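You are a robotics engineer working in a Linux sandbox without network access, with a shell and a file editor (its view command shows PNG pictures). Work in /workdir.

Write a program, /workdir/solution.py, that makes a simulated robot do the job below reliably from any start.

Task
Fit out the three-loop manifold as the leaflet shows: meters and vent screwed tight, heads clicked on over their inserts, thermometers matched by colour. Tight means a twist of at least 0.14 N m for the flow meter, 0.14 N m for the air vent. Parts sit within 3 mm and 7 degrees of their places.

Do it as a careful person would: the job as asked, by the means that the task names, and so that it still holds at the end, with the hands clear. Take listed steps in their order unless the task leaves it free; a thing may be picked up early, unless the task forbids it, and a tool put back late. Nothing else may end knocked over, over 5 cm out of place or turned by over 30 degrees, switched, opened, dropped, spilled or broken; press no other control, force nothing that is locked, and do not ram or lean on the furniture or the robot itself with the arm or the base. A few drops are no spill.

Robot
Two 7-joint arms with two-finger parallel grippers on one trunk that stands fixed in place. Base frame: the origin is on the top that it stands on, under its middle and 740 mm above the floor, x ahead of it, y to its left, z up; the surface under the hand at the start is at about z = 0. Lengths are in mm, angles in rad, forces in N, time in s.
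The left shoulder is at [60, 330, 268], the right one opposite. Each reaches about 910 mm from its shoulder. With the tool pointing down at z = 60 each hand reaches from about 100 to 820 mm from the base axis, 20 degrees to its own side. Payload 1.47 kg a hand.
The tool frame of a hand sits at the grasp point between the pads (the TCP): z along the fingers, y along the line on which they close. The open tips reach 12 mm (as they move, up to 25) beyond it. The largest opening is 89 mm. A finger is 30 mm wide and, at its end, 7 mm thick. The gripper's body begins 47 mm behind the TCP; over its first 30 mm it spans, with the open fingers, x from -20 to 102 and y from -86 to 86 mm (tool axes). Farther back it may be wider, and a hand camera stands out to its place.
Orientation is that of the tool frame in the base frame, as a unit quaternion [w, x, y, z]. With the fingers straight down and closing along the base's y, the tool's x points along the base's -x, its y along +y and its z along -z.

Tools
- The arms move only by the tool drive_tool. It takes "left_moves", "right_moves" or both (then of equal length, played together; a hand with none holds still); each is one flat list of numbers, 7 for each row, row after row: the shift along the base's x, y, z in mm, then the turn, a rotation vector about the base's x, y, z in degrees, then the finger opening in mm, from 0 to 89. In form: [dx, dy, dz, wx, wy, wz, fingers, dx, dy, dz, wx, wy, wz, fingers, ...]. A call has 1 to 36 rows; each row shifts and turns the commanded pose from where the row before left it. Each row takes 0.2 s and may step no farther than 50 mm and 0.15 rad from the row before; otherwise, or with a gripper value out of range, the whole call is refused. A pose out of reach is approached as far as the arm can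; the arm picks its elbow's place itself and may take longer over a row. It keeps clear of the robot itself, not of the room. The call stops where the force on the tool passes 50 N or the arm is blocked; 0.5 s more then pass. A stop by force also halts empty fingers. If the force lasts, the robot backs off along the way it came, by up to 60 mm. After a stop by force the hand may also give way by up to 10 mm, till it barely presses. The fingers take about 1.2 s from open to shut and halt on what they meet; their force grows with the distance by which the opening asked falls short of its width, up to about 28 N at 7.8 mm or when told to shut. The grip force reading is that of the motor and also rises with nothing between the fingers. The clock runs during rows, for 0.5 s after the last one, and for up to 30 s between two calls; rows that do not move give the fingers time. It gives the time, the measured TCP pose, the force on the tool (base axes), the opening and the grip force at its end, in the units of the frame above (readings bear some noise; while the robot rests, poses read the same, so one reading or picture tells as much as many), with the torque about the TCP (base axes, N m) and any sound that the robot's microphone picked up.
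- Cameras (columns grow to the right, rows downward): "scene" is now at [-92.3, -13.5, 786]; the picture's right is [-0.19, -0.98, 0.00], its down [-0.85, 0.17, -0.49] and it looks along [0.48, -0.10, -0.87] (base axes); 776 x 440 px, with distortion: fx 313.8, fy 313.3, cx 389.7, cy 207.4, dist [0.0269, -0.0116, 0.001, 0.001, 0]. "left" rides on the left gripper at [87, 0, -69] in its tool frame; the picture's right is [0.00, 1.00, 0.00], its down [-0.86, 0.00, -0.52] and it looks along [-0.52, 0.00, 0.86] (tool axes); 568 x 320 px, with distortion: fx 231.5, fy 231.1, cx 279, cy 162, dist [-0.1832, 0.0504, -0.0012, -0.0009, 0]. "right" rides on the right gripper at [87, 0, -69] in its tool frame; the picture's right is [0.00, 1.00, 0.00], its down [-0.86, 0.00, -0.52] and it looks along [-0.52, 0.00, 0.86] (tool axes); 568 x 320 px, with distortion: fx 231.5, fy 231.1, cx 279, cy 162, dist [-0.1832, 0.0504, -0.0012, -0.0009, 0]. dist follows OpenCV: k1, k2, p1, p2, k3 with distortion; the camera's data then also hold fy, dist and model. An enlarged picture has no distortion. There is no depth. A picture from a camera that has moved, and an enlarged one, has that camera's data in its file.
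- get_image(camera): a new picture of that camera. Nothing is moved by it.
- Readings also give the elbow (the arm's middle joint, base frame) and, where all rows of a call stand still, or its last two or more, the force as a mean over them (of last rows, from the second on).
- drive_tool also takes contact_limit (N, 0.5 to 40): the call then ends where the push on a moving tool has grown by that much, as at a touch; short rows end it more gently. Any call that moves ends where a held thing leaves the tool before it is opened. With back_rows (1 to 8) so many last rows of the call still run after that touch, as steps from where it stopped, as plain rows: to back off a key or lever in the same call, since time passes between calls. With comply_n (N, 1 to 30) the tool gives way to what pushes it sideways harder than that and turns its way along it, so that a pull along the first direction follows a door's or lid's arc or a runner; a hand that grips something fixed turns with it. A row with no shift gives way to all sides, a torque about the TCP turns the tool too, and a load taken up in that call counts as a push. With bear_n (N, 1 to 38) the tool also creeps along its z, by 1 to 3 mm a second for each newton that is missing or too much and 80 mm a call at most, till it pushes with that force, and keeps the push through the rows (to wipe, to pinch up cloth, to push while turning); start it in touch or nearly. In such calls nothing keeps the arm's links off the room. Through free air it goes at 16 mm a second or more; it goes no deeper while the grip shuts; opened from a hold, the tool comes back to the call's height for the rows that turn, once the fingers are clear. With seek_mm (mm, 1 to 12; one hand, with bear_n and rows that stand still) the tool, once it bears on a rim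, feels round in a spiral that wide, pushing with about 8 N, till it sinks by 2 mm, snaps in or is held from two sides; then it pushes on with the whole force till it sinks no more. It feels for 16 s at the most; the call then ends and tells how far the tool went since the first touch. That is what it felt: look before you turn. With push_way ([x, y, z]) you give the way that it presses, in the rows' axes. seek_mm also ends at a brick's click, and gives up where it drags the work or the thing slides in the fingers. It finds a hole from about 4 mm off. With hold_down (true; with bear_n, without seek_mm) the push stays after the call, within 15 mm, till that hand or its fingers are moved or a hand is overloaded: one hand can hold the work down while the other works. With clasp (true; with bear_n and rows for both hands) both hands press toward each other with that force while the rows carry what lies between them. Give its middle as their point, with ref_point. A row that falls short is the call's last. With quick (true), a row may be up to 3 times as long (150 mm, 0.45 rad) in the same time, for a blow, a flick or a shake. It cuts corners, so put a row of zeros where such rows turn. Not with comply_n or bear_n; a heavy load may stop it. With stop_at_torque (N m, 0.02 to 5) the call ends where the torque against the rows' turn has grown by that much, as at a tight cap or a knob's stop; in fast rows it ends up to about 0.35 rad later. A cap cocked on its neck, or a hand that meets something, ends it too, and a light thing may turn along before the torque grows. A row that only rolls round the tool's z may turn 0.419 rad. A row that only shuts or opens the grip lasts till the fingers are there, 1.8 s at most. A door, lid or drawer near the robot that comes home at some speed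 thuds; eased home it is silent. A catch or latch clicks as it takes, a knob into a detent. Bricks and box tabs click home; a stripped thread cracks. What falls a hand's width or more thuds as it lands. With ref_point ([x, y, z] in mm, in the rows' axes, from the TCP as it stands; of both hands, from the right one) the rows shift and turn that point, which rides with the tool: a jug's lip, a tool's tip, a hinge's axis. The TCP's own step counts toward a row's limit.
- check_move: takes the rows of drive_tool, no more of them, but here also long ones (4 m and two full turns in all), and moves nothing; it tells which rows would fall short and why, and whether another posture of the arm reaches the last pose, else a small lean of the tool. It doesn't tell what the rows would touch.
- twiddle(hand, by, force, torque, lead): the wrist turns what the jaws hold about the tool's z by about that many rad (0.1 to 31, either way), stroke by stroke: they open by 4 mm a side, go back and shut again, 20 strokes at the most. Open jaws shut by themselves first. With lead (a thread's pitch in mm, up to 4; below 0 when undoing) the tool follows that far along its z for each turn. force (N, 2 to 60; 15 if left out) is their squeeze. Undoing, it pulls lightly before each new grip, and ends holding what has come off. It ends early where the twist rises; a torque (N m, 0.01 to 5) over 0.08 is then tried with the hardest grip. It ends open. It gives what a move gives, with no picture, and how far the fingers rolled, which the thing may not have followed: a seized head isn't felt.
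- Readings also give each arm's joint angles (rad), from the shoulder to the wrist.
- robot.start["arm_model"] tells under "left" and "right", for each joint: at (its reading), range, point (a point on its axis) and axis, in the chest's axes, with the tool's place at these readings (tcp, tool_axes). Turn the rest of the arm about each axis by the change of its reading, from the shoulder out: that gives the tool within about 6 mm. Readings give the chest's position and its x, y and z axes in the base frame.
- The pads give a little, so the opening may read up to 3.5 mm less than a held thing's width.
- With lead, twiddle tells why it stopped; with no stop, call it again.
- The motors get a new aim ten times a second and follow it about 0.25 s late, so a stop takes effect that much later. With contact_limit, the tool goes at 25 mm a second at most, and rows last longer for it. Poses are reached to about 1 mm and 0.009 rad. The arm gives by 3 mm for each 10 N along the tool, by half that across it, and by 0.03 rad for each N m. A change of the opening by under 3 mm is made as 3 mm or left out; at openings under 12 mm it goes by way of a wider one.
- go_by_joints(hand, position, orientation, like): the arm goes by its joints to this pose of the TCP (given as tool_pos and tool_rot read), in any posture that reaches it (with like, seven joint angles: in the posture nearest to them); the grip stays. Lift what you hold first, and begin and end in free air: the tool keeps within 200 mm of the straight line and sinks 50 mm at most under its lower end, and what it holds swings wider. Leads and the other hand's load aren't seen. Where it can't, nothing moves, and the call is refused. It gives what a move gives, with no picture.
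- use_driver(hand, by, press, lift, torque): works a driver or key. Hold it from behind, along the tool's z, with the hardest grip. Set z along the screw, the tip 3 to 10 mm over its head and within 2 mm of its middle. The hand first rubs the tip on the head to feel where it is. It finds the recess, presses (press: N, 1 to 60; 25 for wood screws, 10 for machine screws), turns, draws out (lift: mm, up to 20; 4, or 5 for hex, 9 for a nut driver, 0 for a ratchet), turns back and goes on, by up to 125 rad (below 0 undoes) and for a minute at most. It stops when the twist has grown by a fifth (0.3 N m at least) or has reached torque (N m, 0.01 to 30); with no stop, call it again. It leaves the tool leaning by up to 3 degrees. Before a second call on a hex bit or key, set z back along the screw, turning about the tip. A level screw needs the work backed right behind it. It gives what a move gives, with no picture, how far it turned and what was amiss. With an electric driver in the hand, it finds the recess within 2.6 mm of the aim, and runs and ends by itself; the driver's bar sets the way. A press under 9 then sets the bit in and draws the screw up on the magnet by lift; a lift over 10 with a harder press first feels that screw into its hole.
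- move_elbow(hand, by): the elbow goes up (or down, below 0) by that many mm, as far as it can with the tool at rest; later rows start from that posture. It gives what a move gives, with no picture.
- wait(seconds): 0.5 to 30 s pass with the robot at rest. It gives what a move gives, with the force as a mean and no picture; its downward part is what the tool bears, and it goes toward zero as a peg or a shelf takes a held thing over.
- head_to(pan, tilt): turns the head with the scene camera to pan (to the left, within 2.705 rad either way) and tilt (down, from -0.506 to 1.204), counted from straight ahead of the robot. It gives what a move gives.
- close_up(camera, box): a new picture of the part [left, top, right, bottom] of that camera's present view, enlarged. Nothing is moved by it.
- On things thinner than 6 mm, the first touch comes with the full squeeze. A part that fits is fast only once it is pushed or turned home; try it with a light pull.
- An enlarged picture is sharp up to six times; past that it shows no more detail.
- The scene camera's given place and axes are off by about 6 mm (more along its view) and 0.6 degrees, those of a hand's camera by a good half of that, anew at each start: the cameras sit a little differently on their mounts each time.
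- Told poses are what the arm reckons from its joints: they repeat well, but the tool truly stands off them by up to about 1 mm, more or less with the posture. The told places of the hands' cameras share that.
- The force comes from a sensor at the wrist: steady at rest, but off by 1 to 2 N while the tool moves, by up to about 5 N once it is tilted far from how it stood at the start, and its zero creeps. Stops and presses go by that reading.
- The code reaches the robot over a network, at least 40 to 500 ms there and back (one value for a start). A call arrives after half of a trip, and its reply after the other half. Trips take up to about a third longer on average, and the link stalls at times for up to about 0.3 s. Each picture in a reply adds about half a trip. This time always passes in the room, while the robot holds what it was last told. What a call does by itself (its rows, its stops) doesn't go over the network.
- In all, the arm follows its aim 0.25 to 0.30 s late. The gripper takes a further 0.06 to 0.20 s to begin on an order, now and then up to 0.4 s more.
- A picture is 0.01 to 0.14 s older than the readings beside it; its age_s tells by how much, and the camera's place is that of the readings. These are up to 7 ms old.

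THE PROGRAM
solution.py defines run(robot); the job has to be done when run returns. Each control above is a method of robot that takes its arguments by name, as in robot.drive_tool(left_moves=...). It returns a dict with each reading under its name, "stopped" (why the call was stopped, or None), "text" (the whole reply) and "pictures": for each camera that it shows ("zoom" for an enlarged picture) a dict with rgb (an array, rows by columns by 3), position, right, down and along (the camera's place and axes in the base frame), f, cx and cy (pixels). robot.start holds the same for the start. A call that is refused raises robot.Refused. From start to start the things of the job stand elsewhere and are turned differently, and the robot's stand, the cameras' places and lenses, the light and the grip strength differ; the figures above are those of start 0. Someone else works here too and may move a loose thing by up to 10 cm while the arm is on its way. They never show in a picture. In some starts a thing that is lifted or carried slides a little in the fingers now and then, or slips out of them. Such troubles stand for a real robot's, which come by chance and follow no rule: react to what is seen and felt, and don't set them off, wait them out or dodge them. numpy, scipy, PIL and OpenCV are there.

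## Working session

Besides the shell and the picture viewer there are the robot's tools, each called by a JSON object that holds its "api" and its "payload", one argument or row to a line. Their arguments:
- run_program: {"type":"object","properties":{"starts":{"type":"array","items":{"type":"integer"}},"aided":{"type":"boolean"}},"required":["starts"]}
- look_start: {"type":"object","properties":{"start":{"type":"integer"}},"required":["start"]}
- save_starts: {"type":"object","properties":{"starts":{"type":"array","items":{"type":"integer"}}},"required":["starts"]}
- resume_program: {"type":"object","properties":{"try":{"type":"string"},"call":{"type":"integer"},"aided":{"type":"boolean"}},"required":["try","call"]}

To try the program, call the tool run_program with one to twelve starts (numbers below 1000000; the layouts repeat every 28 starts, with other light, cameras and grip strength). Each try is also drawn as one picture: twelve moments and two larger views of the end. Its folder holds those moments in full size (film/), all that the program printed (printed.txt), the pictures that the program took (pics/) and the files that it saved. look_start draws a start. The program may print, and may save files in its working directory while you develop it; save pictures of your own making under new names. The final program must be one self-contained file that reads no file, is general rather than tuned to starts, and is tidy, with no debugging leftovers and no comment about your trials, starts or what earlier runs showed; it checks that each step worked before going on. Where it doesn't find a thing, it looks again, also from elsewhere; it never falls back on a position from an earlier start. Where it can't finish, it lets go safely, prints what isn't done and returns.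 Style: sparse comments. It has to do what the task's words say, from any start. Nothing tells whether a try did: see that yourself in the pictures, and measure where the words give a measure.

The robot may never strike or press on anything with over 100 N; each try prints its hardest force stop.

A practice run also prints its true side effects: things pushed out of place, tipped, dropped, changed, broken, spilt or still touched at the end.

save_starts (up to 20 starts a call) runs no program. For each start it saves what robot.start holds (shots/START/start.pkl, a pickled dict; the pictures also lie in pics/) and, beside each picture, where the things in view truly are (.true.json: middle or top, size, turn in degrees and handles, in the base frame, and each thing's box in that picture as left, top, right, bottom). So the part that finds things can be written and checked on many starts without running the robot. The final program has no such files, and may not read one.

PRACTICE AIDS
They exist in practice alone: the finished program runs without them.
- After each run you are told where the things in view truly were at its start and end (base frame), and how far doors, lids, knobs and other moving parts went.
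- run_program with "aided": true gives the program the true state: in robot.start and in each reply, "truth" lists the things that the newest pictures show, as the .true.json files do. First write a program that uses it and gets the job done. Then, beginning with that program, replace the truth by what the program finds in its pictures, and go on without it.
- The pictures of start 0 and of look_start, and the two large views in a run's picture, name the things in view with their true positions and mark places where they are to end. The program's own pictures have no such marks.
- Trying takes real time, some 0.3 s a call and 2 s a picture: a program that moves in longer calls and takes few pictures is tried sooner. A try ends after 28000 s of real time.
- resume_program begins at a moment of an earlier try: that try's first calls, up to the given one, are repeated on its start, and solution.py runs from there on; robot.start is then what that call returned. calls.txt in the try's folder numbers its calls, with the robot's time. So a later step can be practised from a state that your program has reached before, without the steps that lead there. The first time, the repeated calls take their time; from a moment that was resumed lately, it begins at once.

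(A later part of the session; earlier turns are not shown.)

{"api": "run_program", "payload": {
  "starts": [44,54,55,38,47,28,29,30,31,32,35,39],
  "aided": true
}}

```text
start 44: the program ran to its end; ended at 1732 s after 837 calls; force stops 2, the hardest at 50 N; side effects: none; picture: runs/034_start44/film.png
truly, at the start (base frame, mm): valve insert middle [148.0, 511.0, 15.0], turned 176.0 degrees; valve insert middle [290.0, 464.0, 27.0], turned -90.0 degrees; valve insert middle [326.0, 419.0, 15.0], turned 165.0 degrees; blue thermometer middle [231.0, 611.0, 18.0], turned -139.0 degrees; red thermometer middle [323.0, 586.0, 18.0], turned 6.0 degrees; actuator head middle [402.0, -302.0, 20.0], turned -59.0 degrees; flow meter middle [162.0, -118.0, 14.0], turned -175.0 degrees; actuator head middle [288.0, -310.0, 27.0], turned -69.0 degrees; flow meter middle [223.0, -131.0, 14.0], turned 36.0 degrees; actuator head middle [113.0, -233.0, 20.0], turned -101.0 degrees; flow meter middle [273.0, -130.0, 14.0], turned 53.0 degrees; air vent middle [401.0, -122.0, 16.0], turned -77.0 degrees; manifold leaflet middle [523.0, 167.0, 133.0], turned -87.0 degrees; meter holder middle [323.0, -185.0, 12.0], turned -85.0 degrees
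truly, at the end (base frame, mm): valve insert middle [244.0, 40.0, 80.0], turned 28.0 degrees; valve insert middle [244.0, 105.0, 81.0], turned 179.0 degrees; valve insert middle [244.0, 170.0, 80.0], turned -8.0 degrees; blue thermometer middle [244.0, 242.0, 78.0], turned -93.0 degrees; red thermometer middle [336.0, 242.0, 98.0], turned 0.0 degrees; actuator head middle [244.0, 40.0, 91.0], turned 165.0 degrees; flow meter middle [336.0, 170.0, 115.0], turned -90.0 degrees; actuator head middle [245.0, 170.0, 92.0], turned -31.0 degrees; flow meter middle [336.0, 40.0, 115.0], turned 146.0 degrees; actuator head middle [244.0, 105.0, 91.0], turned 64.0 degrees; flow meter middle [336.0, 105.0, 115.0], turned 8.0 degrees; air vent middle [336.0, -23.0, 114.0], turned -57.0 degrees
The manifold is fitted out.
sim 1732 real 1378 cpu 75

start 54: the program ran to its end; ended at 2559 s after 1469 calls; force stops 0; side effects: ufh head0 on the floor; picture: runs/034_start54/film.png
truly, at the start (base frame, mm): valve insert middle [142.0, 63.0, 15.0], turned 120.0 degrees; valve insert middle [230.0, 69.0, 15.0], turned 92.0 degrees; valve insert middle [342.0, 99.0, 15.0], turned 142.0 degrees; blue thermometer middle [89.0, 182.0, 18.0], turned -113.0 degrees; red thermometer middle [380.0, 224.0, 18.0], turned 126.0 degrees; actuator head middle [341.0, -651.0, 20.0], turned 9.0 degrees; flow meter middle [94.0, -535.0, 14.0], turned 89.0 degrees; actuator head middle [190.0, -660.0, 20.0], turned 167.0 degrees; flow meter middle [241.0, -463.0, 14.0], turned -162.0 degrees; actuator head middle [11.0, -612.0, 20.0], turned 17.0 degrees; flow meter middle [324.0, -596.0, 14.0], turned -75.0 degrees; air vent middle [355.0, -498.0, 16.0], turned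 -173.0 degrees; manifold leaflet middle [573.0, -164.0, 133.0], turned -97.0 degrees; staple carton middle [520.0, 250.0, 35.0], turned -78.0 degrees; valve holder middle [240.0, 150.0, 12.0], turned -90.0 degrees; meter holder middle [260.0, -545.0, 12.0], turned -90.0 degrees
truly, at the end (base frame, mm): valve insert middle [194.0, -310.0, 80.0], turned 5.0 degrees; valve insert middle [195.0, -245.0, 81.0], turned 157.0 degrees; blue thermometer middle [89.0, 182.0, 18.0], turned -113.0 degrees; red thermometer middle [380.0, 224.0, 18.0], turned 126.0 degrees; flow meter middle [286.0, -180.0, 115.0], turned 6.0 degrees; actuator head middle [194.0, -245.0, 91.0], turned 88.0 degrees; flow meter middle [286.0, -310.0, 115.0], turned -87.0 degrees; actuator head middle [194.0, -180.0, 91.0], turned 119.0 degrees; flow meter middle [286.0, -245.0, 115.0], turned 9.0 degrees; air vent middle [286.0, -373.0, 114.0], turned 25.0 degrees
flow meter: the right hand was stopped on its way up
actuator head: it slipped out of the fingers
actuator head: no actuator head is to be found
actuator head: no actuator head is to be found
actuator head: no actuator head is to be found
Stopped: the actuator head could not be fitted
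Not done: actuator head, red thermometer, blue thermometer
sim 2559 real 1919 cpu 114

start 55: the program ran to its end; ended at 1592 s after 793 calls; force stops 0; side effects: none; picture: runs/034_start55/film.png
truly, at the start (base frame, mm): valve insert middle [334.0, 80.0, 27.0], turned -89.0 degrees; valve insert middle [394.0, 81.0, 27.0], turned -89.0 degrees; valve insert middle [396.0, 210.0, 15.0], turned 158.0 degrees; blue thermometer middle [180.0, 183.0, 18.0], turned -156.0 degrees; red thermometer middle [367.0, 356.0, 18.0], turned -170.0 degrees; actuator head middle [410.0, -591.0, 20.0], turned 63.0 degrees; flow meter middle [176.0, -546.0, 14.0], turned -119.0 degrees; actuator head middle [325.0, -566.0, 20.0], turned 133.0 degrees; flow meter middle [297.0, -414.0, 14.0], turned 15.0 degrees; actuator head middle [175.0, -653.0, 20.0], turned 80.0 degrees; flow meter middle [377.0, -415.0, 14.0], turned 164.0 degrees; air vent middle [453.0, -411.0, 16.0], turned -137.0 degrees; valve holder middle [394.0, 117.0, 12.0], turned -89.0 degrees; manifold leaflet middle [624.0, -222.0, 133.0], turned -91.0 degrees; meter holder middle [310.0, -495.0, 12.0], turned -90.0 degrees
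truly, at the end (base frame, mm): valve insert middle [244.0, -195.0, 80.0], turned -148.0 degrees; valve insert middle [244.0, -130.0, 80.0], turned -103.0 degrees; valve insert middle [244.0, -260.0, 80.0], turned -179.0 degrees; blue thermometer middle [244.0, -58.0, 78.0], turned -176.0 degrees; red thermometer middle [336.0, -58.0, 98.0], turned -70.0 degrees; actuator head middle [244.0, -260.0, 91.0], turned -63.0 degrees; flow meter middle [336.0, -260.0, 115.0], turned -40.0 degrees; actuator head middle [244.0, -195.0, 91.0], turned 78.0 degrees; flow meter middle [336.0, -195.0, 115.0], turned -31.0 degrees; actuator head middle [244.0, -130.0, 91.0], turned 118.0 degrees; flow meter middle [336.0, -130.0, 115.0], turned 36.0 degrees; air vent middle [336.0, -323.0, 114.0], turned -30.0 degrees
The manifold is fitted out.
sim 1592 real 1289 cpu 75

start 38: the program ran to its end; ended at 2207 s after 1005 calls; force stops 0; side effects: none; picture: runs/034_start38/film.png
truly, at the start (base frame, mm): valve insert middle [160.0, 69.0, 15.0], turned 10.0 degrees; valve insert middle [231.0, 71.0, 15.0], turned -15.0 degrees; valve insert middle [408.0, 85.0, 11.0], turned 73.0 degrees; blue thermometer middle [148.0, 172.0, 18.0], turned -138.0 degrees; red thermometer middle [303.0, 258.0, 13.0], turned -121.0 degrees; actuator head middle [355.0, -639.0, 20.0], turned 155.0 degrees; flow meter middle [157.0, -478.0, 14.0], turned -94.0 degrees; actuator head middle [255.0, -668.0, 20.0], turned 141.0 degrees; flow meter middle [241.0, -496.0, 14.0], turned -64.0 degrees; actuator head middle [43.0, -652.0, 20.0], turned -102.0 degrees; flow meter middle [335.0, -502.0, 14.0], turned -70.0 degrees; air vent middle [376.0, -448.0, 16.0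], turned 42.0 degrees; manifold leaflet middle [570.0, -82.0, 133.0], turned -87.0 degrees; staple carton middle [520.0, 250.0, 35.0], turned -78.0 degrees; valve holder middle [301.0, 178.0, 12.0], turned -106.0 degrees
truly, at the end (base frame, mm): valve insert middle [194.0, -310.0, 80.0], turned 87.0 degrees; blue thermometer middle [194.0, -108.0, 78.0], turned -71.0 degrees; red thermometer middle [286.0, -108.0, 98.0], turned -12.0 degrees; actuator head middle [194.0, -180.0, 91.0], turned -180.0 degrees; flow meter middle [286.0, -180.0, 115.0], turned 29.0 degrees; actuator head middle [194.0, -310.0, 91.0], turned -156.0 degrees; flow meter middle [286.0, -245.0, 115.0], turned 52.0 degrees; actuator head middle [194.0, -245.0, 91.0], turned 90.0 degrees; flow meter middle [286.0, -310.0, 115.0], turned -41.0 degrees; air vent middle [286.0, -373.0, 114.0], turned 3.0 degrees
valve insert: the right hand was stopped on its way up
actuator head: it slipped out of the fingers
actuator head: it slipped out of the fingers
The manifold is fitted out.
sim 2206 real 1762 cpu 143

start 47: the program ran to its end; ended at 2003 s after 956 calls; force stops 0; side effects: none; picture: runs/034_start47/film.png
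truly, at the start (base frame, mm): valve insert middle [199.0, 14.0, 15.0], turned 116.0 degrees; valve insert middle [222.0, 64.0, 15.0], turned -151.0 degrees; valve insert middle [237.0, -117.0, 27.0], turned -176.0 degrees; blue thermometer middle [127.0, 185.0, 22.0], turned -81.0 degrees; red thermometer middle [342.0, 181.0, 18.0], turned 164.0 degrees; actuator head middle [257.0, -707.0, 20.0], turned -66.0 degrees; flow meter middle [75.0, -522.0, 14.0], turned 120.0 degrees; actuator head middle [358.0, -622.0, 27.0], turned -67.0 degrees; flow meter middle [220.0, -484.0, 14.0], turned -138.0 degrees; actuator head middle [55.0, -619.0, 20.0], turned 97.0 degrees; flow meter middle [284.0, -595.0, 14.0], turned -81.0 degrees; air vent middle [333.0, -498.0, 16.0], turned -170.0 degrees; manifold leaflet middle [505.0, -143.0, 133.0], turned -94.0 degrees; meter holder middle [260.0, -545.0, 12.0], turned -90.0 degrees
truly, at the end (base frame, mm): valve insert middle [194.0, -310.0, 80.0], turned 11.0 degrees; blue thermometer middle [194.0, -108.0, 78.0], turned -112.0 degrees; red thermometer middle [286.0, -108.0, 98.0], turned -79.0 degrees; actuator head middle [194.0, -180.0, 91.0], turned 133.0 degrees; flow meter middle [286.0, -180.0, 115.0], turned -58.0 degrees; actuator head middle [194.0, -310.0, 91.0], turned -35.0 degrees; flow meter middle [286.0, -245.0, 115.0], turned -93.0 degrees; actuator head middle [194.0, -245.0, 91.0], turned 87.0 degrees; flow meter middle [286.0, -310.0, 115.0], turned -68.0 degrees; air vent middle [286.0, -373.0, 114.0], turned -135.0 degrees
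air vent: it slipped out of the fingers
red thermometer: the fingers shut to 0 mm, not on the part as planned
The manifold is fitted out.
sim 2003 real 1638 cpu 124

start 28: the program ran to its end; ended at 1670 s after 810 calls; force stops 1, the hardest at 50 N; side effects: none; picture: runs/034_start28/film.png
truly, at the start (base frame, mm): valve insert middle [181.0, 126.0, 15.0], turned 15.0 degrees; valve insert middle [241.0, 62.0, 15.0], turned -57.0 degrees; valve insert middle [320.0, 108.0, 15.0], turned 39.0 degrees; blue thermometer middle [122.0, 124.0, 18.0], turned -131.0 degrees; red thermometer middle [370.0, 260.0, 22.0], turned -77.0 degrees; actuator head middle [407.0, -716.0, 20.0], turned -52.0 degrees; flow meter middle [131.0, -534.0, 14.0], turned 174.0 degrees; actuator head middle [245.0, -581.0, 20.0], turned -147.0 degrees; flow meter middle [250.0, -444.0, 14.0], turned 73.0 degrees; actuator head middle [371.0, -602.0, 20.0], turned 159.0 degrees; flow meter middle [326.0, -492.0, 45.0], turned -88.0 degrees; air vent middle [401.0, -533.0, 16.0], turned -87.0 degrees; manifold leaflet middle [593.0, -79.0, 133.0], turned -91.0 degrees; meter holder middle [298.0, -493.0, 12.0], turned -88.0 degrees; valve holder middle [347.0, 224.0, 12.0], turned -77.0 degrees
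truly, at the end (base frame, mm): valve insert middle [245.0, -260.0, 80.0], turned -15.0 degrees; valve insert middle [244.0, -195.0, 80.0], turned -35.0 degrees; valve insert middle [244.0, -129.0, 80.0], turned 10.0 degrees; blue thermometer middle [244.0, -58.0, 78.0], turned 178.0 degrees; red thermometer middle [336.0, -58.0, 98.0], turned 56.0 degrees; actuator head middle [244.0, -130.0, 91.0], turned 150.0 degrees; flow meter middle [336.0, -130.0, 115.0], turned 166.0 degrees; actuator head middle [244.0, -260.0, 91.0], turned -75.0 degrees; flow meter middle [336.0, -195.0, 115.0], turned 81.0 degrees; actuator head middle [244.0, -195.0, 91.0], turned -86.0 degrees; flow meter middle [336.0, -260.0, 115.0], turned 83.0 degrees; air vent middle [336.0, -323.0, 114.0], turned -24.0 degrees
solution.py:2328: RuntimeWarning: invalid value encountered in arccos
  _tl = lambda R: f"tilt {np.degrees(np.arccos(-R[2, 2])):.0f}"
The manifold is fitted out.
sim 1670 real 1349 cpu 68

start 29: the program ran to its end; ended at 1679 s after 778 calls; force stops 1, the hardest at 50 N; side effects: none; picture: runs/034_start29/film.png
truly, at the start (base frame, mm): valve insert middle [322.0, 417.0, 15.0], turned -115.0 degrees; valve insert middle [348.0, 350.0, 15.0], turned -177.0 degrees; blue thermometer middle [295.0, 559.0, 21.0], turned -48.0 degrees; red thermometer middle [362.0, 519.0, 22.0], turned -94.0 degrees; actuator head middle [386.0, -299.0, 27.0], turned -114.0 degrees; flow meter middle [212.0, -92.0, 17.0], turned -66.0 degrees; actuator head middle [290.0, -271.0, 27.0], turned -95.0 degrees; flow meter middle [278.0, -155.0, 14.0], turned -100.0 degrees; actuator head middle [182.0, -282.0, 20.0], turned 31.0 degrees; flow meter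 middle [339.0, -111.0, 14.0], turned -64.0 degrees; air vent middle [427.0, -100.0, 16.0], turned -154.0 degrees; valve holder middle [330.0, 491.0, 12.0], turned -94.0 degrees; manifold leaflet middle [596.0, 178.0, 133.0], turned -75.0 degrees; staple carton middle [570.0, 600.0, 35.0], turned -78.0 degrees; meter holder middle [310.0, -195.0, 12.0], turned -90.0 degrees
truly, at the end (base frame, mm): valve insert middle [244.0, 40.0, 80.0], turned -14.0 degrees; valve insert middle [244.0, 105.0, 80.0], turned 115.0 degrees; blue thermometer middle [244.0, 242.0, 78.0], turned -124.0 degrees; red thermometer middle [336.0, 242.0, 98.0], turned -177.0 degrees; actuator head middle [244.0, 40.0, 91.0], turned -110.0 degrees; flow meter middle [336.0, 105.0, 115.0], turned 4.0 degrees; actuator head middle [244.0, 105.0, 91.0], turned -124.0 degrees; flow meter middle [336.0, 40.0, 115.0], turned 59.0 degrees; actuator head middle [244.0, 170.0, 91.0], turned -165.0 degrees; flow meter middle [336.0, 170.0, 115.0], turned 35.0 degrees; air vent middle [336.0, -23.0, 114.0], turned -3.0 degrees
The manifold is fitted out.
sim 1679 real 1342 cpu 61

start 30: the program ran to its end; ended at 1750 s after 848 calls; force stops 0; side effects: none; picture: runs/034_start30/film.png
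truly, at the start (base frame, mm): valve insert middle [359.0, 382.0, 15.0], turned 48.0 degrees; valve insert middle [433.0, 382.0, 15.0], turned -176.0 degrees; blue thermometer middle [262.0, 572.0, 20.0], turned -37.0 degrees; red thermometer middle [431.0, 538.0, 18.0], turned 1.0 degrees; actuator head middle [401.0, -252.0, 27.0], turned -116.0 degrees; flow meter middle [61.0, -228.0, 14.0], turned -154.0 degrees; actuator head middle [326.0, -326.0, 27.0], turned -63.0 degrees; flow meter middle [119.0, -113.0, 14.0], turned -118.0 degrees; actuator head middle [185.0, -306.0, 20.0], turned -141.0 degrees; flow meter middle [170.0, -138.0, 14.0], turned 121.0 degrees; air vent middle [399.0, -95.0, 16.0], turned -111.0 degrees; manifold leaflet middle [586.0, 254.0, 133.0], turned -96.0 degrees; staple carton middle [570.0, 600.0, 35.0], turned -78.0 degrees; valve holder middle [211.0, 498.0, 12.0], turned -124.0 degrees
truly, at the end (base frame, mm): valve insert middle [244.0, 105.0, 80.0], turned -54.0 degrees; valve insert middle [244.0, 170.0, 80.0], turned 104.0 degrees; blue thermometer middle [244.0, 242.0, 78.0], turned -161.0 degrees; red thermometer middle [336.0, 242.0, 98.0], turned -127.0 degrees; actuator head middle [244.0, 40.0, 91.0], turned 25.0 degrees; flow meter middle [336.0, 105.0, 115.0], turned -29.0 degrees; actuator head middle [244.0, 105.0, 91.0], turned 102.0 degrees; flow meter middle [336.0, 170.0, 115.0], turned -4.0 degrees; actuator head middle [244.0, 170.0, 91.0], turned -177.0 degrees; flow meter middle [336.0, 40.0, 115.0], turned -39.0 degrees; air vent middle [336.0, -23.0, 114.0], turned -4.0 degrees; valve holder middle [211.0, 498.0, 12.0], turned -124.0 degrees
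The manifold is fitted out.
sim 1749 real 1477 cpu 89

start 31: the program ran to its end; ended at 1696 s after 839 calls; force stops 0; side effects: none; picture: runs/034_start31/film.png
truly, at the start (base frame, mm): valve insert middle [67.0, 96.0, 12.0], turned -33.0 degrees; valve insert middle [178.0, 77.0, 27.0], turned -95.0 degrees; valve insert middle [305.0, 42.0, 15.0], turned -59.0 degrees; blue thermometer middle [311.0, 230.0, 18.0], turned 151.0 degrees; red thermometer middle [305.0, 161.0, 20.0], turned 86.0 degrees; actuator head middle [363.0, -688.0, 20.0], turned 85.0 degrees; flow meter middle [132.0, -529.0, 13.0], turned 126.0 degrees; actuator head middle [188.0, -632.0, 20.0], turned 175.0 degrees; flow meter middle [226.0, -501.0, 14.0], turned 82.0 degrees; actuator head middle [289.0, -661.0, 20.0], turned 70.0 degrees; flow meter middle [323.0, -589.0, 14.0], turned 85.0 degrees; air vent middle [337.0, -489.0, 16.0], turned -173.0 degrees; manifold leaflet middle [500.0, -147.0, 133.0], turned -86.0 degrees; meter holder middle [260.0, -545.0, 12.0], turned -90.0 degrees; staple carton middle [520.0, 250.0, 35.0], turned -78.0 degrees
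truly, at the end (base frame, mm): valve insert middle [194.0, -180.0, 80.0], turned -145.0 degrees; blue thermometer middle [194.0, -108.0, 78.0], turned 79.0 degrees; red thermometer middle [286.0, -108.0, 98.0], turned -78.0 degrees; actuator head middle [194.0, -310.0, 91.0], turned -25.0 degrees; flow meter middle [286.0, -310.0, 115.0], turned -43.0 degrees; actuator head middle [194.0, -245.0, 91.0], turned 75.0 degrees; flow meter middle [286.0, -245.0, 115.0], turned 40.0 degrees; actuator head middle [194.0, -180.0, 91.0], turned 120.0 degrees; flow meter middle [286.0, -180.0, 115.0], turned -70.0 degrees; air vent middle [286.0, -373.0, 114.0], turned -41.0 degrees
The manifold is fitted out.
sim 1696 real 1362 cpu 71

start 32: the program ran to its end; ended at 1654 s after 799 calls; force stops 0; side effects: none; picture: runs/034_start32/film.png
truly, at the start (base frame, mm): valve insert middle [201.0, 109.0, 15.0], turned 114.0 degrees; valve insert middle [275.0, 76.0, 15.0], turned 158.0 degrees; valve insert middle [331.0, 113.0, 15.0], turned -123.0 degrees; blue thermometer middle [163.0, 170.0, 18.0], turned 116.0 degrees; red thermometer middle [328.0, 246.0, 22.0], turned -94.0 degrees; actuator head middle [364.0, -649.0, 20.0], turned 158.0 degrees; flow meter middle [205.0, -545.0, 14.0], turned -93.0 degrees; actuator head middle [335.0, -563.0, 27.0], turned -88.0 degrees; flow meter middle [265.0, -415.0, 14.0], turned -17.0 degrees; actuator head middle [122.0, -523.0, 20.0], turned -13.0 degrees; flow meter middle [328.0, -451.0, 14.0], turned -104.0 degrees; air vent middle [396.0, -424.0, 16.0], turned 88.0 degrees; manifold leaflet middle [543.0, -95.0, 133.0], turned -101.0 degrees; meter holder middle [310.0, -495.0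, 12.0], turned -90.0 degrees
truly, at the end (base frame, mm): valve insert middle [244.0, -260.0, 80.0], turned 62.0 degrees; valve insert middle [244.0, -195.0, 80.0], turned 120.0 degrees; blue thermometer middle [244.0, -58.0, 78.0], turned -166.0 degrees; red thermometer middle [336.0, -58.0, 98.0], turned 170.0 degrees; actuator head middle [244.0, -130.0, 91.0], turned 135.0 degrees; flow meter middle [336.0, -195.0, 115.0], turned -35.0 degrees; actuator head middle [244.0, -260.0, 91.0], turned 4.0 degrees; flow meter middle [336.0, -130.0, 115.0], turned -10.0 degrees; actuator head middle [244.0, -195.0, 91.0], turned -75.0 degrees; flow meter middle [336.0, -260.0, 115.0], turned -60.0 degrees; air vent middle [336.0, -323.0, 114.0], turned 82.0 degrees
The manifold is fitted out.
sim 1654 real 1339 cpu 69

start 35: the program ran to its end; ended at 1873 s after 825 calls; force stops 0; side effects: none; picture: runs/034_start35/film.png
truly, at the start (base frame, mm): valve insert middle [126.0, 98.0, 12.0], turned -119.0 degrees; valve insert middle [226.0, 46.0, 15.0], turned -104.0 degrees; valve insert middle [282.0, 24.0, 15.0], turned 86.0 degrees; blue thermometer middle [62.0, 180.0, 18.0], turned 85.0 degrees; red thermometer middle [271.0, 251.0, 18.0], turned 58.0 degrees; actuator head middle [340.0, -635.0, 27.0], turned -90.0 degrees; flow meter middle [88.0, -590.0, 14.0], turned 120.0 degrees; actuator head middle [202.0, -627.0, 20.0], turned -150.0 degrees; flow meter middle [228.0, -545.0, 45.0], turned -90.0 degrees; actuator head middle [-2.0, -581.0, 20.0], turned -6.0 degrees; flow meter middle [272.0, -484.0, 14.0], turned 61.0 degrees; air vent middle [334.0, -593.0, 16.0], turned -170.0 degrees; manifold leaflet middle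 [536.0, -212.0, 133.0], turned -104.0 degrees; valve holder middle [240.0, 150.0, 12.0], turned -90.0 degrees; staple carton middle [520.0, 250.0, 35.0], turned -78.0 degrees
truly, at the end (base frame, mm): valve insert middle [194.0, -310.0, 80.0], turned 50.0 degrees; blue thermometer middle [194.0, -108.0, 78.0], turned -56.0 degrees; red thermometer middle [286.0, -108.0, 98.0], turned 29.0 degrees; actuator head middle [194.0, -245.0, 91.0], turned 19.0 degrees; flow meter middle [286.0, -180.0, 115.0], turned -29.0 degrees; actuator head middle [194.0, -310.0, 91.0], turned -15.0 degrees; flow meter middle [286.0, -310.0, 115.0], turned 35.0 degrees; actuator head middle [194.0, -180.0, 91.0], turned 120.0 degrees; flow meter middle [286.0, -245.0, 115.0], turned 12.0 degrees; air vent middle [286.0, -373.0, 114.0], turned -6.0 degrees; meter holder middle [260.0, -545.0, 12.0], turned -90.0 degrees
The manifold is fitted out.
sim 1872 real 1495 cpu 79

start 39: the program ran to its end; ended at 1709 s after 847 calls; force stops 1, the hardest at 50 N; side effects: none; picture: runs/034_start39/film.png
truly, at the start (base frame, mm): valve insert middle [268.0, 385.0, 15.0], turned 70.0 degrees; valve insert middle [259.0, 452.0, 27.0], turned -90.0 degrees; valve insert middle [407.0, 432.0, 15.0], turned 51.0 degrees; blue thermometer middle [142.0, 485.0, 20.0], turned -87.0 degrees; red thermometer middle [292.0, 589.0, 18.0], turned -16.0 degrees; actuator head middle [378.0, -399.0, 20.0], turned 176.0 degrees; flow meter middle [160.0, -110.0, 14.0], turned 49.0 degrees; actuator head middle [262.0, -354.0, 20.0], turned 2.0 degrees; flow meter middle [314.0, -181.0, 14.0], turned -30.0 degrees; actuator head middle [187.0, -237.0, 20.0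], turned 90.0 degrees; flow meter middle [332.0, -120.0, 45.0], turned -89.0 degrees; air vent middle [396.0, -282.0, 16.0], turned -158.0 degrees; meter holder middle [304.0, -120.0, 12.0], turned -89.0 degrees; valve holder middle [258.0, 488.0, 12.0], turned -90.0 degrees; manifold leaflet middle [638.0, 157.0, 133.0], turned -95.0 degrees
truly, at the end (base frame, mm): valve insert middle [244.0, 40.0, 80.0], turned -46.0 degrees; valve insert middle [244.0, 105.0, 80.0], turned -88.0 degrees; blue thermometer middle [244.0, 242.0, 78.0], turned 2.0 degrees; red thermometer middle [336.0, 242.0, 98.0], turned -46.0 degrees; actuator head middle [244.0, 40.0, 91.0], turned -146.0 degrees; flow meter middle [336.0, 105.0, 115.0], turned -11.0 degrees; actuator head middle [244.0, 105.0, 91.0], turned 90.0 degrees; flow meter middle [336.0, 170.0, 115.0], turned 0.0 degrees; actuator head middle [244.0, 170.0, 91.0], turned -161.0 degrees; flow meter middle [336.0, 40.0, 115.0], turned -12.0 degrees; air vent middle [336.0, -23.0, 114.0], turned 1.0 degrees
valve insert: it slipped out of the fingers
The manifold is fitted out.
sim 1709 real 1443 cpu 86
```

```bash
cd /workdir
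n=$(grep -n "slipped" runs/034_start54/log.txt | head -1 | cut -d: -f1); sed -n "$((n-22)),$((n+6))p" runs/034_start54/log.txt | cut -c1-230; echo; cat dev/slips.py | head -30
```

```text
1407.8 #636     TRAVEL  r [394.0, -870.0, 226.0] dev 0.05 dt 2.1
1407.8 #637 FIND 2 [388.0, -838.0, 40.0] 0.1s find_637_49
1411.8 #640     TRAVEL  r [338.0, -613.0, 216.0] dev 0.01 dt 4.0
1413.8 #643     TRAVEL  r [335.0, -686.0, 207.0] dev 0.02 dt 2.0
1413.8 #644 FIND 2 [340.0, -652.0, 20.0] 0.2s find_644_50
1413.8 #644        actuator head [340.0, -651.0, 20.0] tilt 89 sc 0.63 n2 rest1 err [-0.7, -0.1, 0.2] Ttilt 90
1413.8 #644 PLAN fetch actuator head 1792 cost 1.8 1.3s 
1413.8 #644 TAKE actuator head [340.0, -651.0, 20.0] tilt 89 sc 0.63 n2 rest1 err [-0.7, -0.1, 0.2] Ttilt 90 arm right cost 1.8 w 40 firm True open 49.0 at [365.4, -647.3, 32.4] tilt 36 set [197.2, -298.3, 124.6] tilt 53
1417.1 #645     drive r [0.0, 0.0, 0.0, 0.0, 0.0, 0.0]  -> [335.1, -685.4, 206.7] gap 48.8 F [0.5, 0.3, -0.2] 
1417.1 #645 HOVER right [365.0, -647.0, 32.0] tilt 36
1422.6 #648     TRAVEL  r [365.0, -647.0, 113.0] dev 0.01 dt 5.5
1422.6 #650 LAST actuator head [341.0, -651.0, 20.0] tilt 91 sc 0.65 n0 rest1 err [0.1, 0.3, 0.2] Ttilt 90 shift [0.9, 0.3, 0.0] last_650_51
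1424.0 #651     drive r [0.4, 0.1, 0.0, 0.0, -0.0, 0.3]  -> [365.9, -647.3, 113.2] gap 48.8 F [0.5, 0.2, -0.1] 
1430.1 #652     drive r [-0.5, 0.1, -80.8, 0.0, 0.0, 0.0] {'contact_limit': 4} -> [365.7, -647.8, 32.7] gap 48.8 F [0.5, 0.4, -0.1] 
1432.0 #653     drive r [0.0, 0.0, 0.0, 0.0, 0.0, 0.0]  -> [365.7, -647.8, 32.9] gap 40.0 F [0.7, 0.2, 0.1] 
1435.9 #654     drive r [-0.0, 0.1, 80.5, 0.0, 0.0, 0.0] {'contact_limit': 15} -> [365.6, -647.3, 113.2] gap 40.0 F [0.6, 0.4, -1.0] 
1435.9 #654 SET_IN [194.2, -309.7, 77.5]
1435.9 #655 HOLD actuator head sup [0.51, 0.28, 0.52, 0.32, 0.3, 0.44, 0.57] dfoot [0.0, 0.0, 0.0] dang 0.0 before err [-0.7, -0.2, 0.5] Ttilt 90 after err [-0.7, -0.2, 0.5] Ttilt 90 tilt 89.2 hold_655_52
1435.9 #655 HOVER right [197.0, -298.0, 125.0] tilt 53
1440.4 #657     drive r [-114.3, 256.2, 185.2, -94.2, -70.6, -64.8]  -> [302.2, -410.3, 274.1] gap 0.0 F [0.6, 0.2, -0.3] ['heard: thud', 'stopped in row 15 (right hand): the held thing left the tool; the commanded pose is now the
1440.4 #657 !! travel right the right arm did not get there: stopped in row 15 (right hand): the held thing left the tool; the commanded pose is now the measured one from [-0.079, -0.419, 0.281, 2.416, -0.503, 1.684, 1.524] to [0.
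1440.4 #657 !! hover the right arm did not get there: stopped in row 15 (right hand): the held thing left the tool; the commanded pose is now the measured one
1442.1 #658 !! set_in it slipped out of the fingers
1442.1 #658 !! fetch it slipped out of the fingers
1442.1 #658 RECOVER 
1442.1 #658 FETCH actuator head 1
1442.1 #658 SEARCH actuator head
1444.2 #660     TRAVEL  r [302.0, -471.0, 307.0] dev 0.12 dt 2.1
1446.3 #661     drive r [0.0, 0.0, 0.0, 0.0, 0.0, 0.0]  -> [301.8, -471.2, 307.5] gap 88.8 F [0.6, 0.3, -0.4] 

import glob,re,sys,numpy as np
for f in sorted(sum([glob.glob(f'/workdir/runs/{a}*/log.txt') for a in sys.argv[1:]],[])):
    L=open(f).read().split('\n'); m=[l for l in L if 'MANIFOLD' in l]
    if not m: continue
    o=eval(re.findall(r'\[[^\]]*\]',m[0])[1]); nt=sum('TAKE' in l for l in L); ev=[]; last=0; held=None
    for i,l in enumerate(L):
        if ' TAKE ' in l: held=(i,re.search(r'TAKE (.*?) \[',l)[1])
        if held and '!!' in l and ('slipped' in l or 'not in its port' in l or 'way up' in l):
            ph=[x.split()[2] for x in L[held[0]:i] if re.search(r'#\d+ (TAKE|SET_IN|HOVER|ENTER|LET_GO|PUT_DOWN|HOLD)',x)]
            nx=next((x for x in L[i:] if re.search(r'(TAKE|UNBLOCK) ',x) and (held[1] in x or 'UNBLOCK' in x)),'')
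            c=re.search(r'\[[^\]]*\] tilt \d+',nx)
            gaps=[(x.split()[0],x.split(' gap ')[1].split()[0],x.split('->')[1].split(']')[0]) for x in L[held[0]:i] if ' gap ' in x and '->' in x][-1:]
            print(f.split('/')[3],held[1],'/'.join(p[:4] for p in ph),gaps,'=>',c and (np.subtract(eval(c[0].split(' tilt')[0]),o).round().tolist(),c[0].split()[-1])); held=None
    print('   ',f.split('/')[3],'takes',nt)
```

```bash
cd /workdir && for s in 54 38; do n=$(grep -n "on its way up" runs/034_start$s/log.txt | head -1 | cut -d: -f1); sed -n "$((n-12)),$((n+8))p" runs/034_start$s/log.txt | cut -c1-230; echo; done; grep -c STRAY runs/034_*/log.txt; grep -c STEP_ALONG runs/034_*/log.txt; grep -h "!! travel" runs/034_*/log.txt | cut -c1-200
```

```text
 344.0 #154        flow meter [401.0, -421.0, 14.0] tilt 90 sc 0.73 n2 rest1 err [-0.6, 0.4, -0.0] Ttilt 90
 344.0 #154        air vent [355.0, -498.0, 16.0] tilt 90 sc 0.56 n2 rest1 err [-0.4, -0.0, -0.1] Ttilt 90
 344.0 #154 PLAN fetch flow meter 1316 cost 2.6 0.9s 
 344.0 #154 TAKE flow meter [401.0, -421.0, 14.0] tilt 90 sc 0.73 n2 rest1 err [-0.6, 0.4, -0.0] Ttilt 90 arm right cost 2.6 w 28 firm True open 42.0 at [401.4, -423.0, 34.8] tilt 37 set [306.2, -239.2, 117.6] tilt 53
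 347.2 #155     drive r [0.0, 0.0, 0.0, 0.0, 0.0, 0.0]  -> [423.4, -444.9, 200.5] gap 42.0 F [0.3, 0.3, -0.1] 
 347.2 #155 HOVER right [401.0, -423.0, 35.0] tilt 37
 352.1 #158     TRAVEL  r [401.0, -423.0, 114.0] dev 0.01 dt 4.9
 352.1 #160 LAST flow meter [401.0, -421.0, 14.0] tilt 89 sc 0.74 n0 rest1 err [-0.5, 0.4, -0.0] Ttilt 90 shift [0.1, 0.0, 0.0] last_160_11
 353.5 #161     drive r [0.2, 0.1, -0.1, 0.1, -0.1, -0.1]  -> [401.1, -422.9, 114.3] gap 42.0 F [0.5, 0.3, -0.1] 
 359.6 #162     drive r [0.3, -0.1, -79.5, 0.0, 0.0, 0.0] {'contact_limit': 4} -> [401.5, -423.4, 35.7] gap 42.0 F [0.6, 0.3, 0.2] 
 360.9 #163     drive r [0.0, 0.0, 0.0, 0.0, 0.0, 0.0]  -> [401.6, -423.4, 35.9] gap 27.6 F [0.4, 0.2, 0.4] 
 362.9 #164     drive r [-0.2, 0.0, 78.3, 0.0, 0.0, 0.0] {'contact_limit': 15} -> [400.6, -423.0, 71.1] gap 0.0 F [0.4, 0.3, 0.0] ['stopped in row 4 (right hand): the held thing left the tool; the commanded pose is now the measure
 362.9 #164 !! take the right hand was stopped on its way up
 362.9 #164 !! fetch the right hand was stopped on its way up
 362.9 #164 RECOVER 
 367.0 #166     drive r [-0.1, 0.0, 43.1, 0.0, 0.0, 0.0] {'contact_limit': 15} -> [400.8, -422.8, 114.6] gap 0.0 F [0.5, 0.2, -0.1] 
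 367.0 #166 FETCH flow meter 2
 369.3 #168     TRAVEL  r [352.0, -570.0, 210.0] dev 0.12 dt 2.3
 371.4 #169     drive r [0.0, 0.0, 0.0, 0.0, 0.0, 0.0]  -> [352.3, -570.2, 209.8] gap 88.8 F [0.5, 0.4, 0.2] 
 375.0 #173     TRAVEL  r [309.0, -627.0, 201.0] dev 0.01 dt 3.6
 375.0 #174 HOLDER [25.0, 115.0, 12.0] 0.63 [259.6, -545.1, 12.0] -90 err [-0.4, -0.1, 0.0] Ttilt 0

1163.7 #469 PLAN fetch valve insert 548 cost inf 0.0s plan_469_34
1163.7 #469 PLAN plan_aside valve insert 1384 cost 1.4 4.3s 
1163.7 #469 TAKE valve insert [408.0, 84.0, 12.0] tilt 90 sc 0.48 n2 rest1 err [0.2, -1.1, 0.6] Ttilt 90 arm right cost 1.4 w 23.2 firm True open 37.2 at [412.0, 82.7, 31.5] tilt 0 set [129.0, 71.5, 31.5] tilt 0
1170.2 #470     drive r [0.0, 0.0, 0.0, 0.0, 0.0, 0.0]  -> [39.9, -730.7, 358.2] gap 37.1 F [-0.4, 0.1, -0.1] 
1170.2 #470 HOVER right [412.0, 83.0, 31.0] tilt 0
1184.2 #476     TRAVEL  l [40.0, 730.0, 359.0] dev 0.04 dt 14.0
1200.1 #482     TRAVEL  r [412.0, 83.0, 109.0] dev 0.13 dt 15.9
1200.1 #484 LAST valve insert [407.0, 84.0, 12.0] tilt 90 sc 0.56 n0 rest1 err [-0.9, -0.5, 0.5] Ttilt 90 shift [-1.1, 0.6, -0.0] last_484_35
1201.7 #485     drive r [0.2, -0.2, 0.9, -0.2, -0.4, 0.3]  -> [411.6, 83.3, 110.7] gap 37.1 F [0.2, 0.0, 0.1] 
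1207.9 #486     drive r [0.5, -0.4, -79.2, 0.0, 0.0, 0.0] {'contact_limit': 4} -> [412.7, 82.9, 31.9] gap 37.1 F [-0.2, -0.1, -0.1] 
1209.5 #487     drive r [0.0, 0.0, 0.0, 0.0, 0.0, 0.0]  -> [412.7, 82.9, 32.0] gap 22.3 F [-0.1, 0.0, 0.1] 
1211.2 #488     drive r [-0.1, -0.3, 77.0, 0.0, 0.0, 0.0] {'contact_limit': 15} -> [412.1, 83.2, 60.8] gap 0.0 F [-0.1, -0.4, 0.2] ['stopped in row 3 (right hand): the held thing left the tool; the commanded pose is now the measur
1211.2 #488 !! take the right hand was stopped on its way up
1211.2 #488 !! fetch the right hand was stopped on its way up
1211.2 #488 RECOVER 
1215.7 #490     drive r [-0.1, -0.2, 48.6, 0.0, 0.0, 0.0] {'contact_limit': 15} -> [412.1, 83.1, 109.3] gap 0.0 F [-0.1, -0.3, -0.1] 
1215.7 #490 FETCH valve insert 1
1215.7 #490 SEARCH valve insert
1229.6 #496     TRAVEL  r [40.0, -730.0, 358.0] dev 0.05 dt 13.9
1238.6 #501     TRAVEL  l [352.0, 93.0, 311.0] dev 0.01 dt 9.0
1238.6 #502 FIND 1 None 0.2s find_502_36

runs/034_start28/log.txt:0
runs/034_start29/log.txt:0
runs/034_start30/log.txt:0
runs/034_start31/log.txt:0
runs/034_start32/log.txt:0
runs/034_start35/log.txt:1
runs/034_start38/log.txt:1
runs/034_start39/log.txt:0
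runs/034_start44/log.txt:0
runs/034_start47/log.txt:1
runs/034_start54/log.txt:1
runs/034_start55/log.txt:1
runs/034_start28/log.txt:0
runs/034_start29/log.txt:0
runs/034_start30/log.txt:0
runs/034_start31/log.txt:0
runs/034_start32/log.txt:0
runs/034_start35/log.txt:1
runs/034_start38/log.txt:1
runs/034_start39/log.txt:0
runs/034_start44/log.txt:0
runs/034_start47/log.txt:5
runs/034_start54/log.txt:1
runs/034_start55/log.txt:1
1430.3 #602 !! travel right the right arm did not get there: stopped in row 11 (right hand): the held thing left the tool; the commanded pose is now the measured one from [0.372, -0.501, 0.325, 2.093,
1823.3 #818 !! travel right the right arm did not get there: stopped in row 12 (right hand): the held thing left the tool; the commanded pose is now the measured one from [0.953, -0.305, -0.353, 2.335
 965.9 #390 !! travel left the left arm did not get there: stopped in row 12 (left hand): the held thing left the tool; the commanded pose is now the measured one from [0.061, -0.836, 0.147, 2.545, 0.
  48.2 #32 !! travel left the left arm has no free way from [1.18, 0.391, 0.026, 1.471, -0.131, 1.164, 0.78] to [1.25, 0.332, 0.039, 1.706, -0.153, 1.0, 0.894] [249.0, -227.0, 207.0]
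  51.8 #40 !! travel left the left arm has no free way from [1.18, 0.391, 0.026, 1.471, -0.131, 1.164, 0.78] to [1.25, 0.332, 0.039, 1.706, -0.153, 1.0, 0.894] [249.0, -227.0, 207.0]
 833.6 #338 !! travel right the right arm did not get there: stopped in row 13 (right hand): the held thing left the tool; the commanded pose is now the measured one from [-0.438, 0.246, -0.012, 2.051
1440.4 #657 !! travel right the right arm did not get there: stopped in row 15 (right hand): the held thing left the tool; the commanded pose is now the measured one from [-0.079, -0.419, 0.281, 2.416
```

```bash
cd /workdir && python3 dev/slips.py 024 025 031 032 034 | grep -v takes | cut -c1-200; python3 dev/slips.py 024 025 031 032 034 | grep -c takes
```

```text
024_start0 valve insert TAKE/HOVE/SET_/HOLD/HOVE/HOLD/ENTE/LET_/HOVE [('1127.8', '7.0', ' [244.0, -131.1, 133.0')] => ([-109.0, 321.0, 15.0], '0')
024_start1 valve insert TAKE/HOVE/SET_/HOLD/HOVE/HOLD/ENTE/LET_/HOVE [('1165.6', '8.1', ' [247.1, 102.5, 130.0')] => ([32.0, 312.0, 15.0], '0')
025_start4 actuator head TAKE/HOVE [('1224.9', '0.0', ' [366.0, -651.9, 68.2')] => ([-168.0, -329.0, 20.0], '90')
025_start4 actuator head TAKE/HOVE/SET_/HOLD/HOVE [('1267.3', '19.2', ' [194.6, -622.1, 215.1')] => ([46.0, -369.0, 27.0], '0')
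025_start5 flow meter TAKE/HOVE/SET_/HOLD/HOVE [('188.6', '0.0', ' [377.2, -346.2, 167.4')] => ([-169.0, -262.0, 14.0], '90')
025_start9 air vent TAKE/HOVE [('682.0', '50.9', ' [290.5, -248.9, 66.6')] => None
031_start11 air vent TAKE/HOVE [('706.9', '0.0', ' [404.2, -279.3, 82.9')] => ([88.0, -399.0, 16.0], '90')
031_start12 air vent TAKE/HOVE/SET_/HOLD/HOVE [('1016.4', '0.0', ' [180.8, -74.2, 244.2')] => ([-144.0, -66.0, 16.0], '90')
031_start13 flow meter TAKE/HOVE [('530.6', '0.0', ' [100.9, -582.2, 113.8')] => ([-147.0, -334.0, 13.0], '100')
031_start16 valve insert TAKE/HOVE/SET_/HOLD/HOVE [('1121.0', '0.0', ' [367.6, 246.3, 207.9')] => ([113.0, 160.0, 12.0], '90')
031_start16 valve insert TAKE/HOVE/PUT_/HOVE [('1157.8', '0.0', ' [370.3, 473.2, 178.4')] => None
031_start17 flow meter TAKE/HOVE [('595.8', '0.0', ' [101.0, -133.6, 107.3')] => ([-197.0, -173.0, 13.0], '100')
032_start10 air vent TAKE/HOVE/SET_/HOLD/HOVE [('745.2', '0.0', ' [405.1, -361.2, 180.7')] => ([111.0, -166.0, 21.0], '113')
032_start16 valve insert TAKE/HOVE/SET_/HOLD/HOVE [('862.5', '0.0', ' [275.6, 221.4, 169.6')] => ([34.0, 314.0, 15.0], '0')
032_start18 air vent TAKE/HOVE/SET_/HOLD/HOVE/HOLD/ENTE/LET_/HOVE [('786.5', '0.0', ' [337.0, -322.5, 163.6')] => ([148.0, -71.0, 16.0], '89')
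032_start9 air vent TAKE/HOVE [('807.9', '50.5', ' [287.4, -274.6, 52.9')] => ([7.0, -83.0, 28.0], '89')
034_start38 valve insert TAKE/HOVE [('1211.2', '0.0', ' [412.1, 83.2, 60.8')] => ([165.0, 301.0, 12.0], '90')
034_start38 actuator head TAKE/HOVE/SET_/HOLD/HOVE [('1430.3', '0.0', ' [282.5, -75.4, 363.5')] => ([115.0, -394.0, 20.0], '90')
034_start38 actuator head TAKE/HOVE/SET_/HOLD/HOVE [('1823.3', '0.0', ' [351.5, -293.6, 249.1')] => ([222.0, -14.0, 25.0], '104')
034_start39 valve insert TAKE/HOVE/SET_/HOLD/HOVE [('965.9', '0.0', ' [298.0, 263.0, 284.0')] => ([-32.0, 347.0, 27.0], '0')
034_start47 air vent TAKE/HOVE/SET_/HOLD/HOVE [('833.6', '0.0', ' [345.8, -417.4, 154.8')] => ([195.0, -192.0, 16.0], '90')
034_start54 flow meter TAKE/HOVE [('362.9', '0.0', ' [400.6, -423.0, 71.1')] => ([83.0, -350.0, 14.0], '90')
034_start54 actuator head TAKE/HOVE/SET_/HOLD/HOVE [('1440.4', '0.0', ' [302.2, -410.3, 274.1')] => None
50
```

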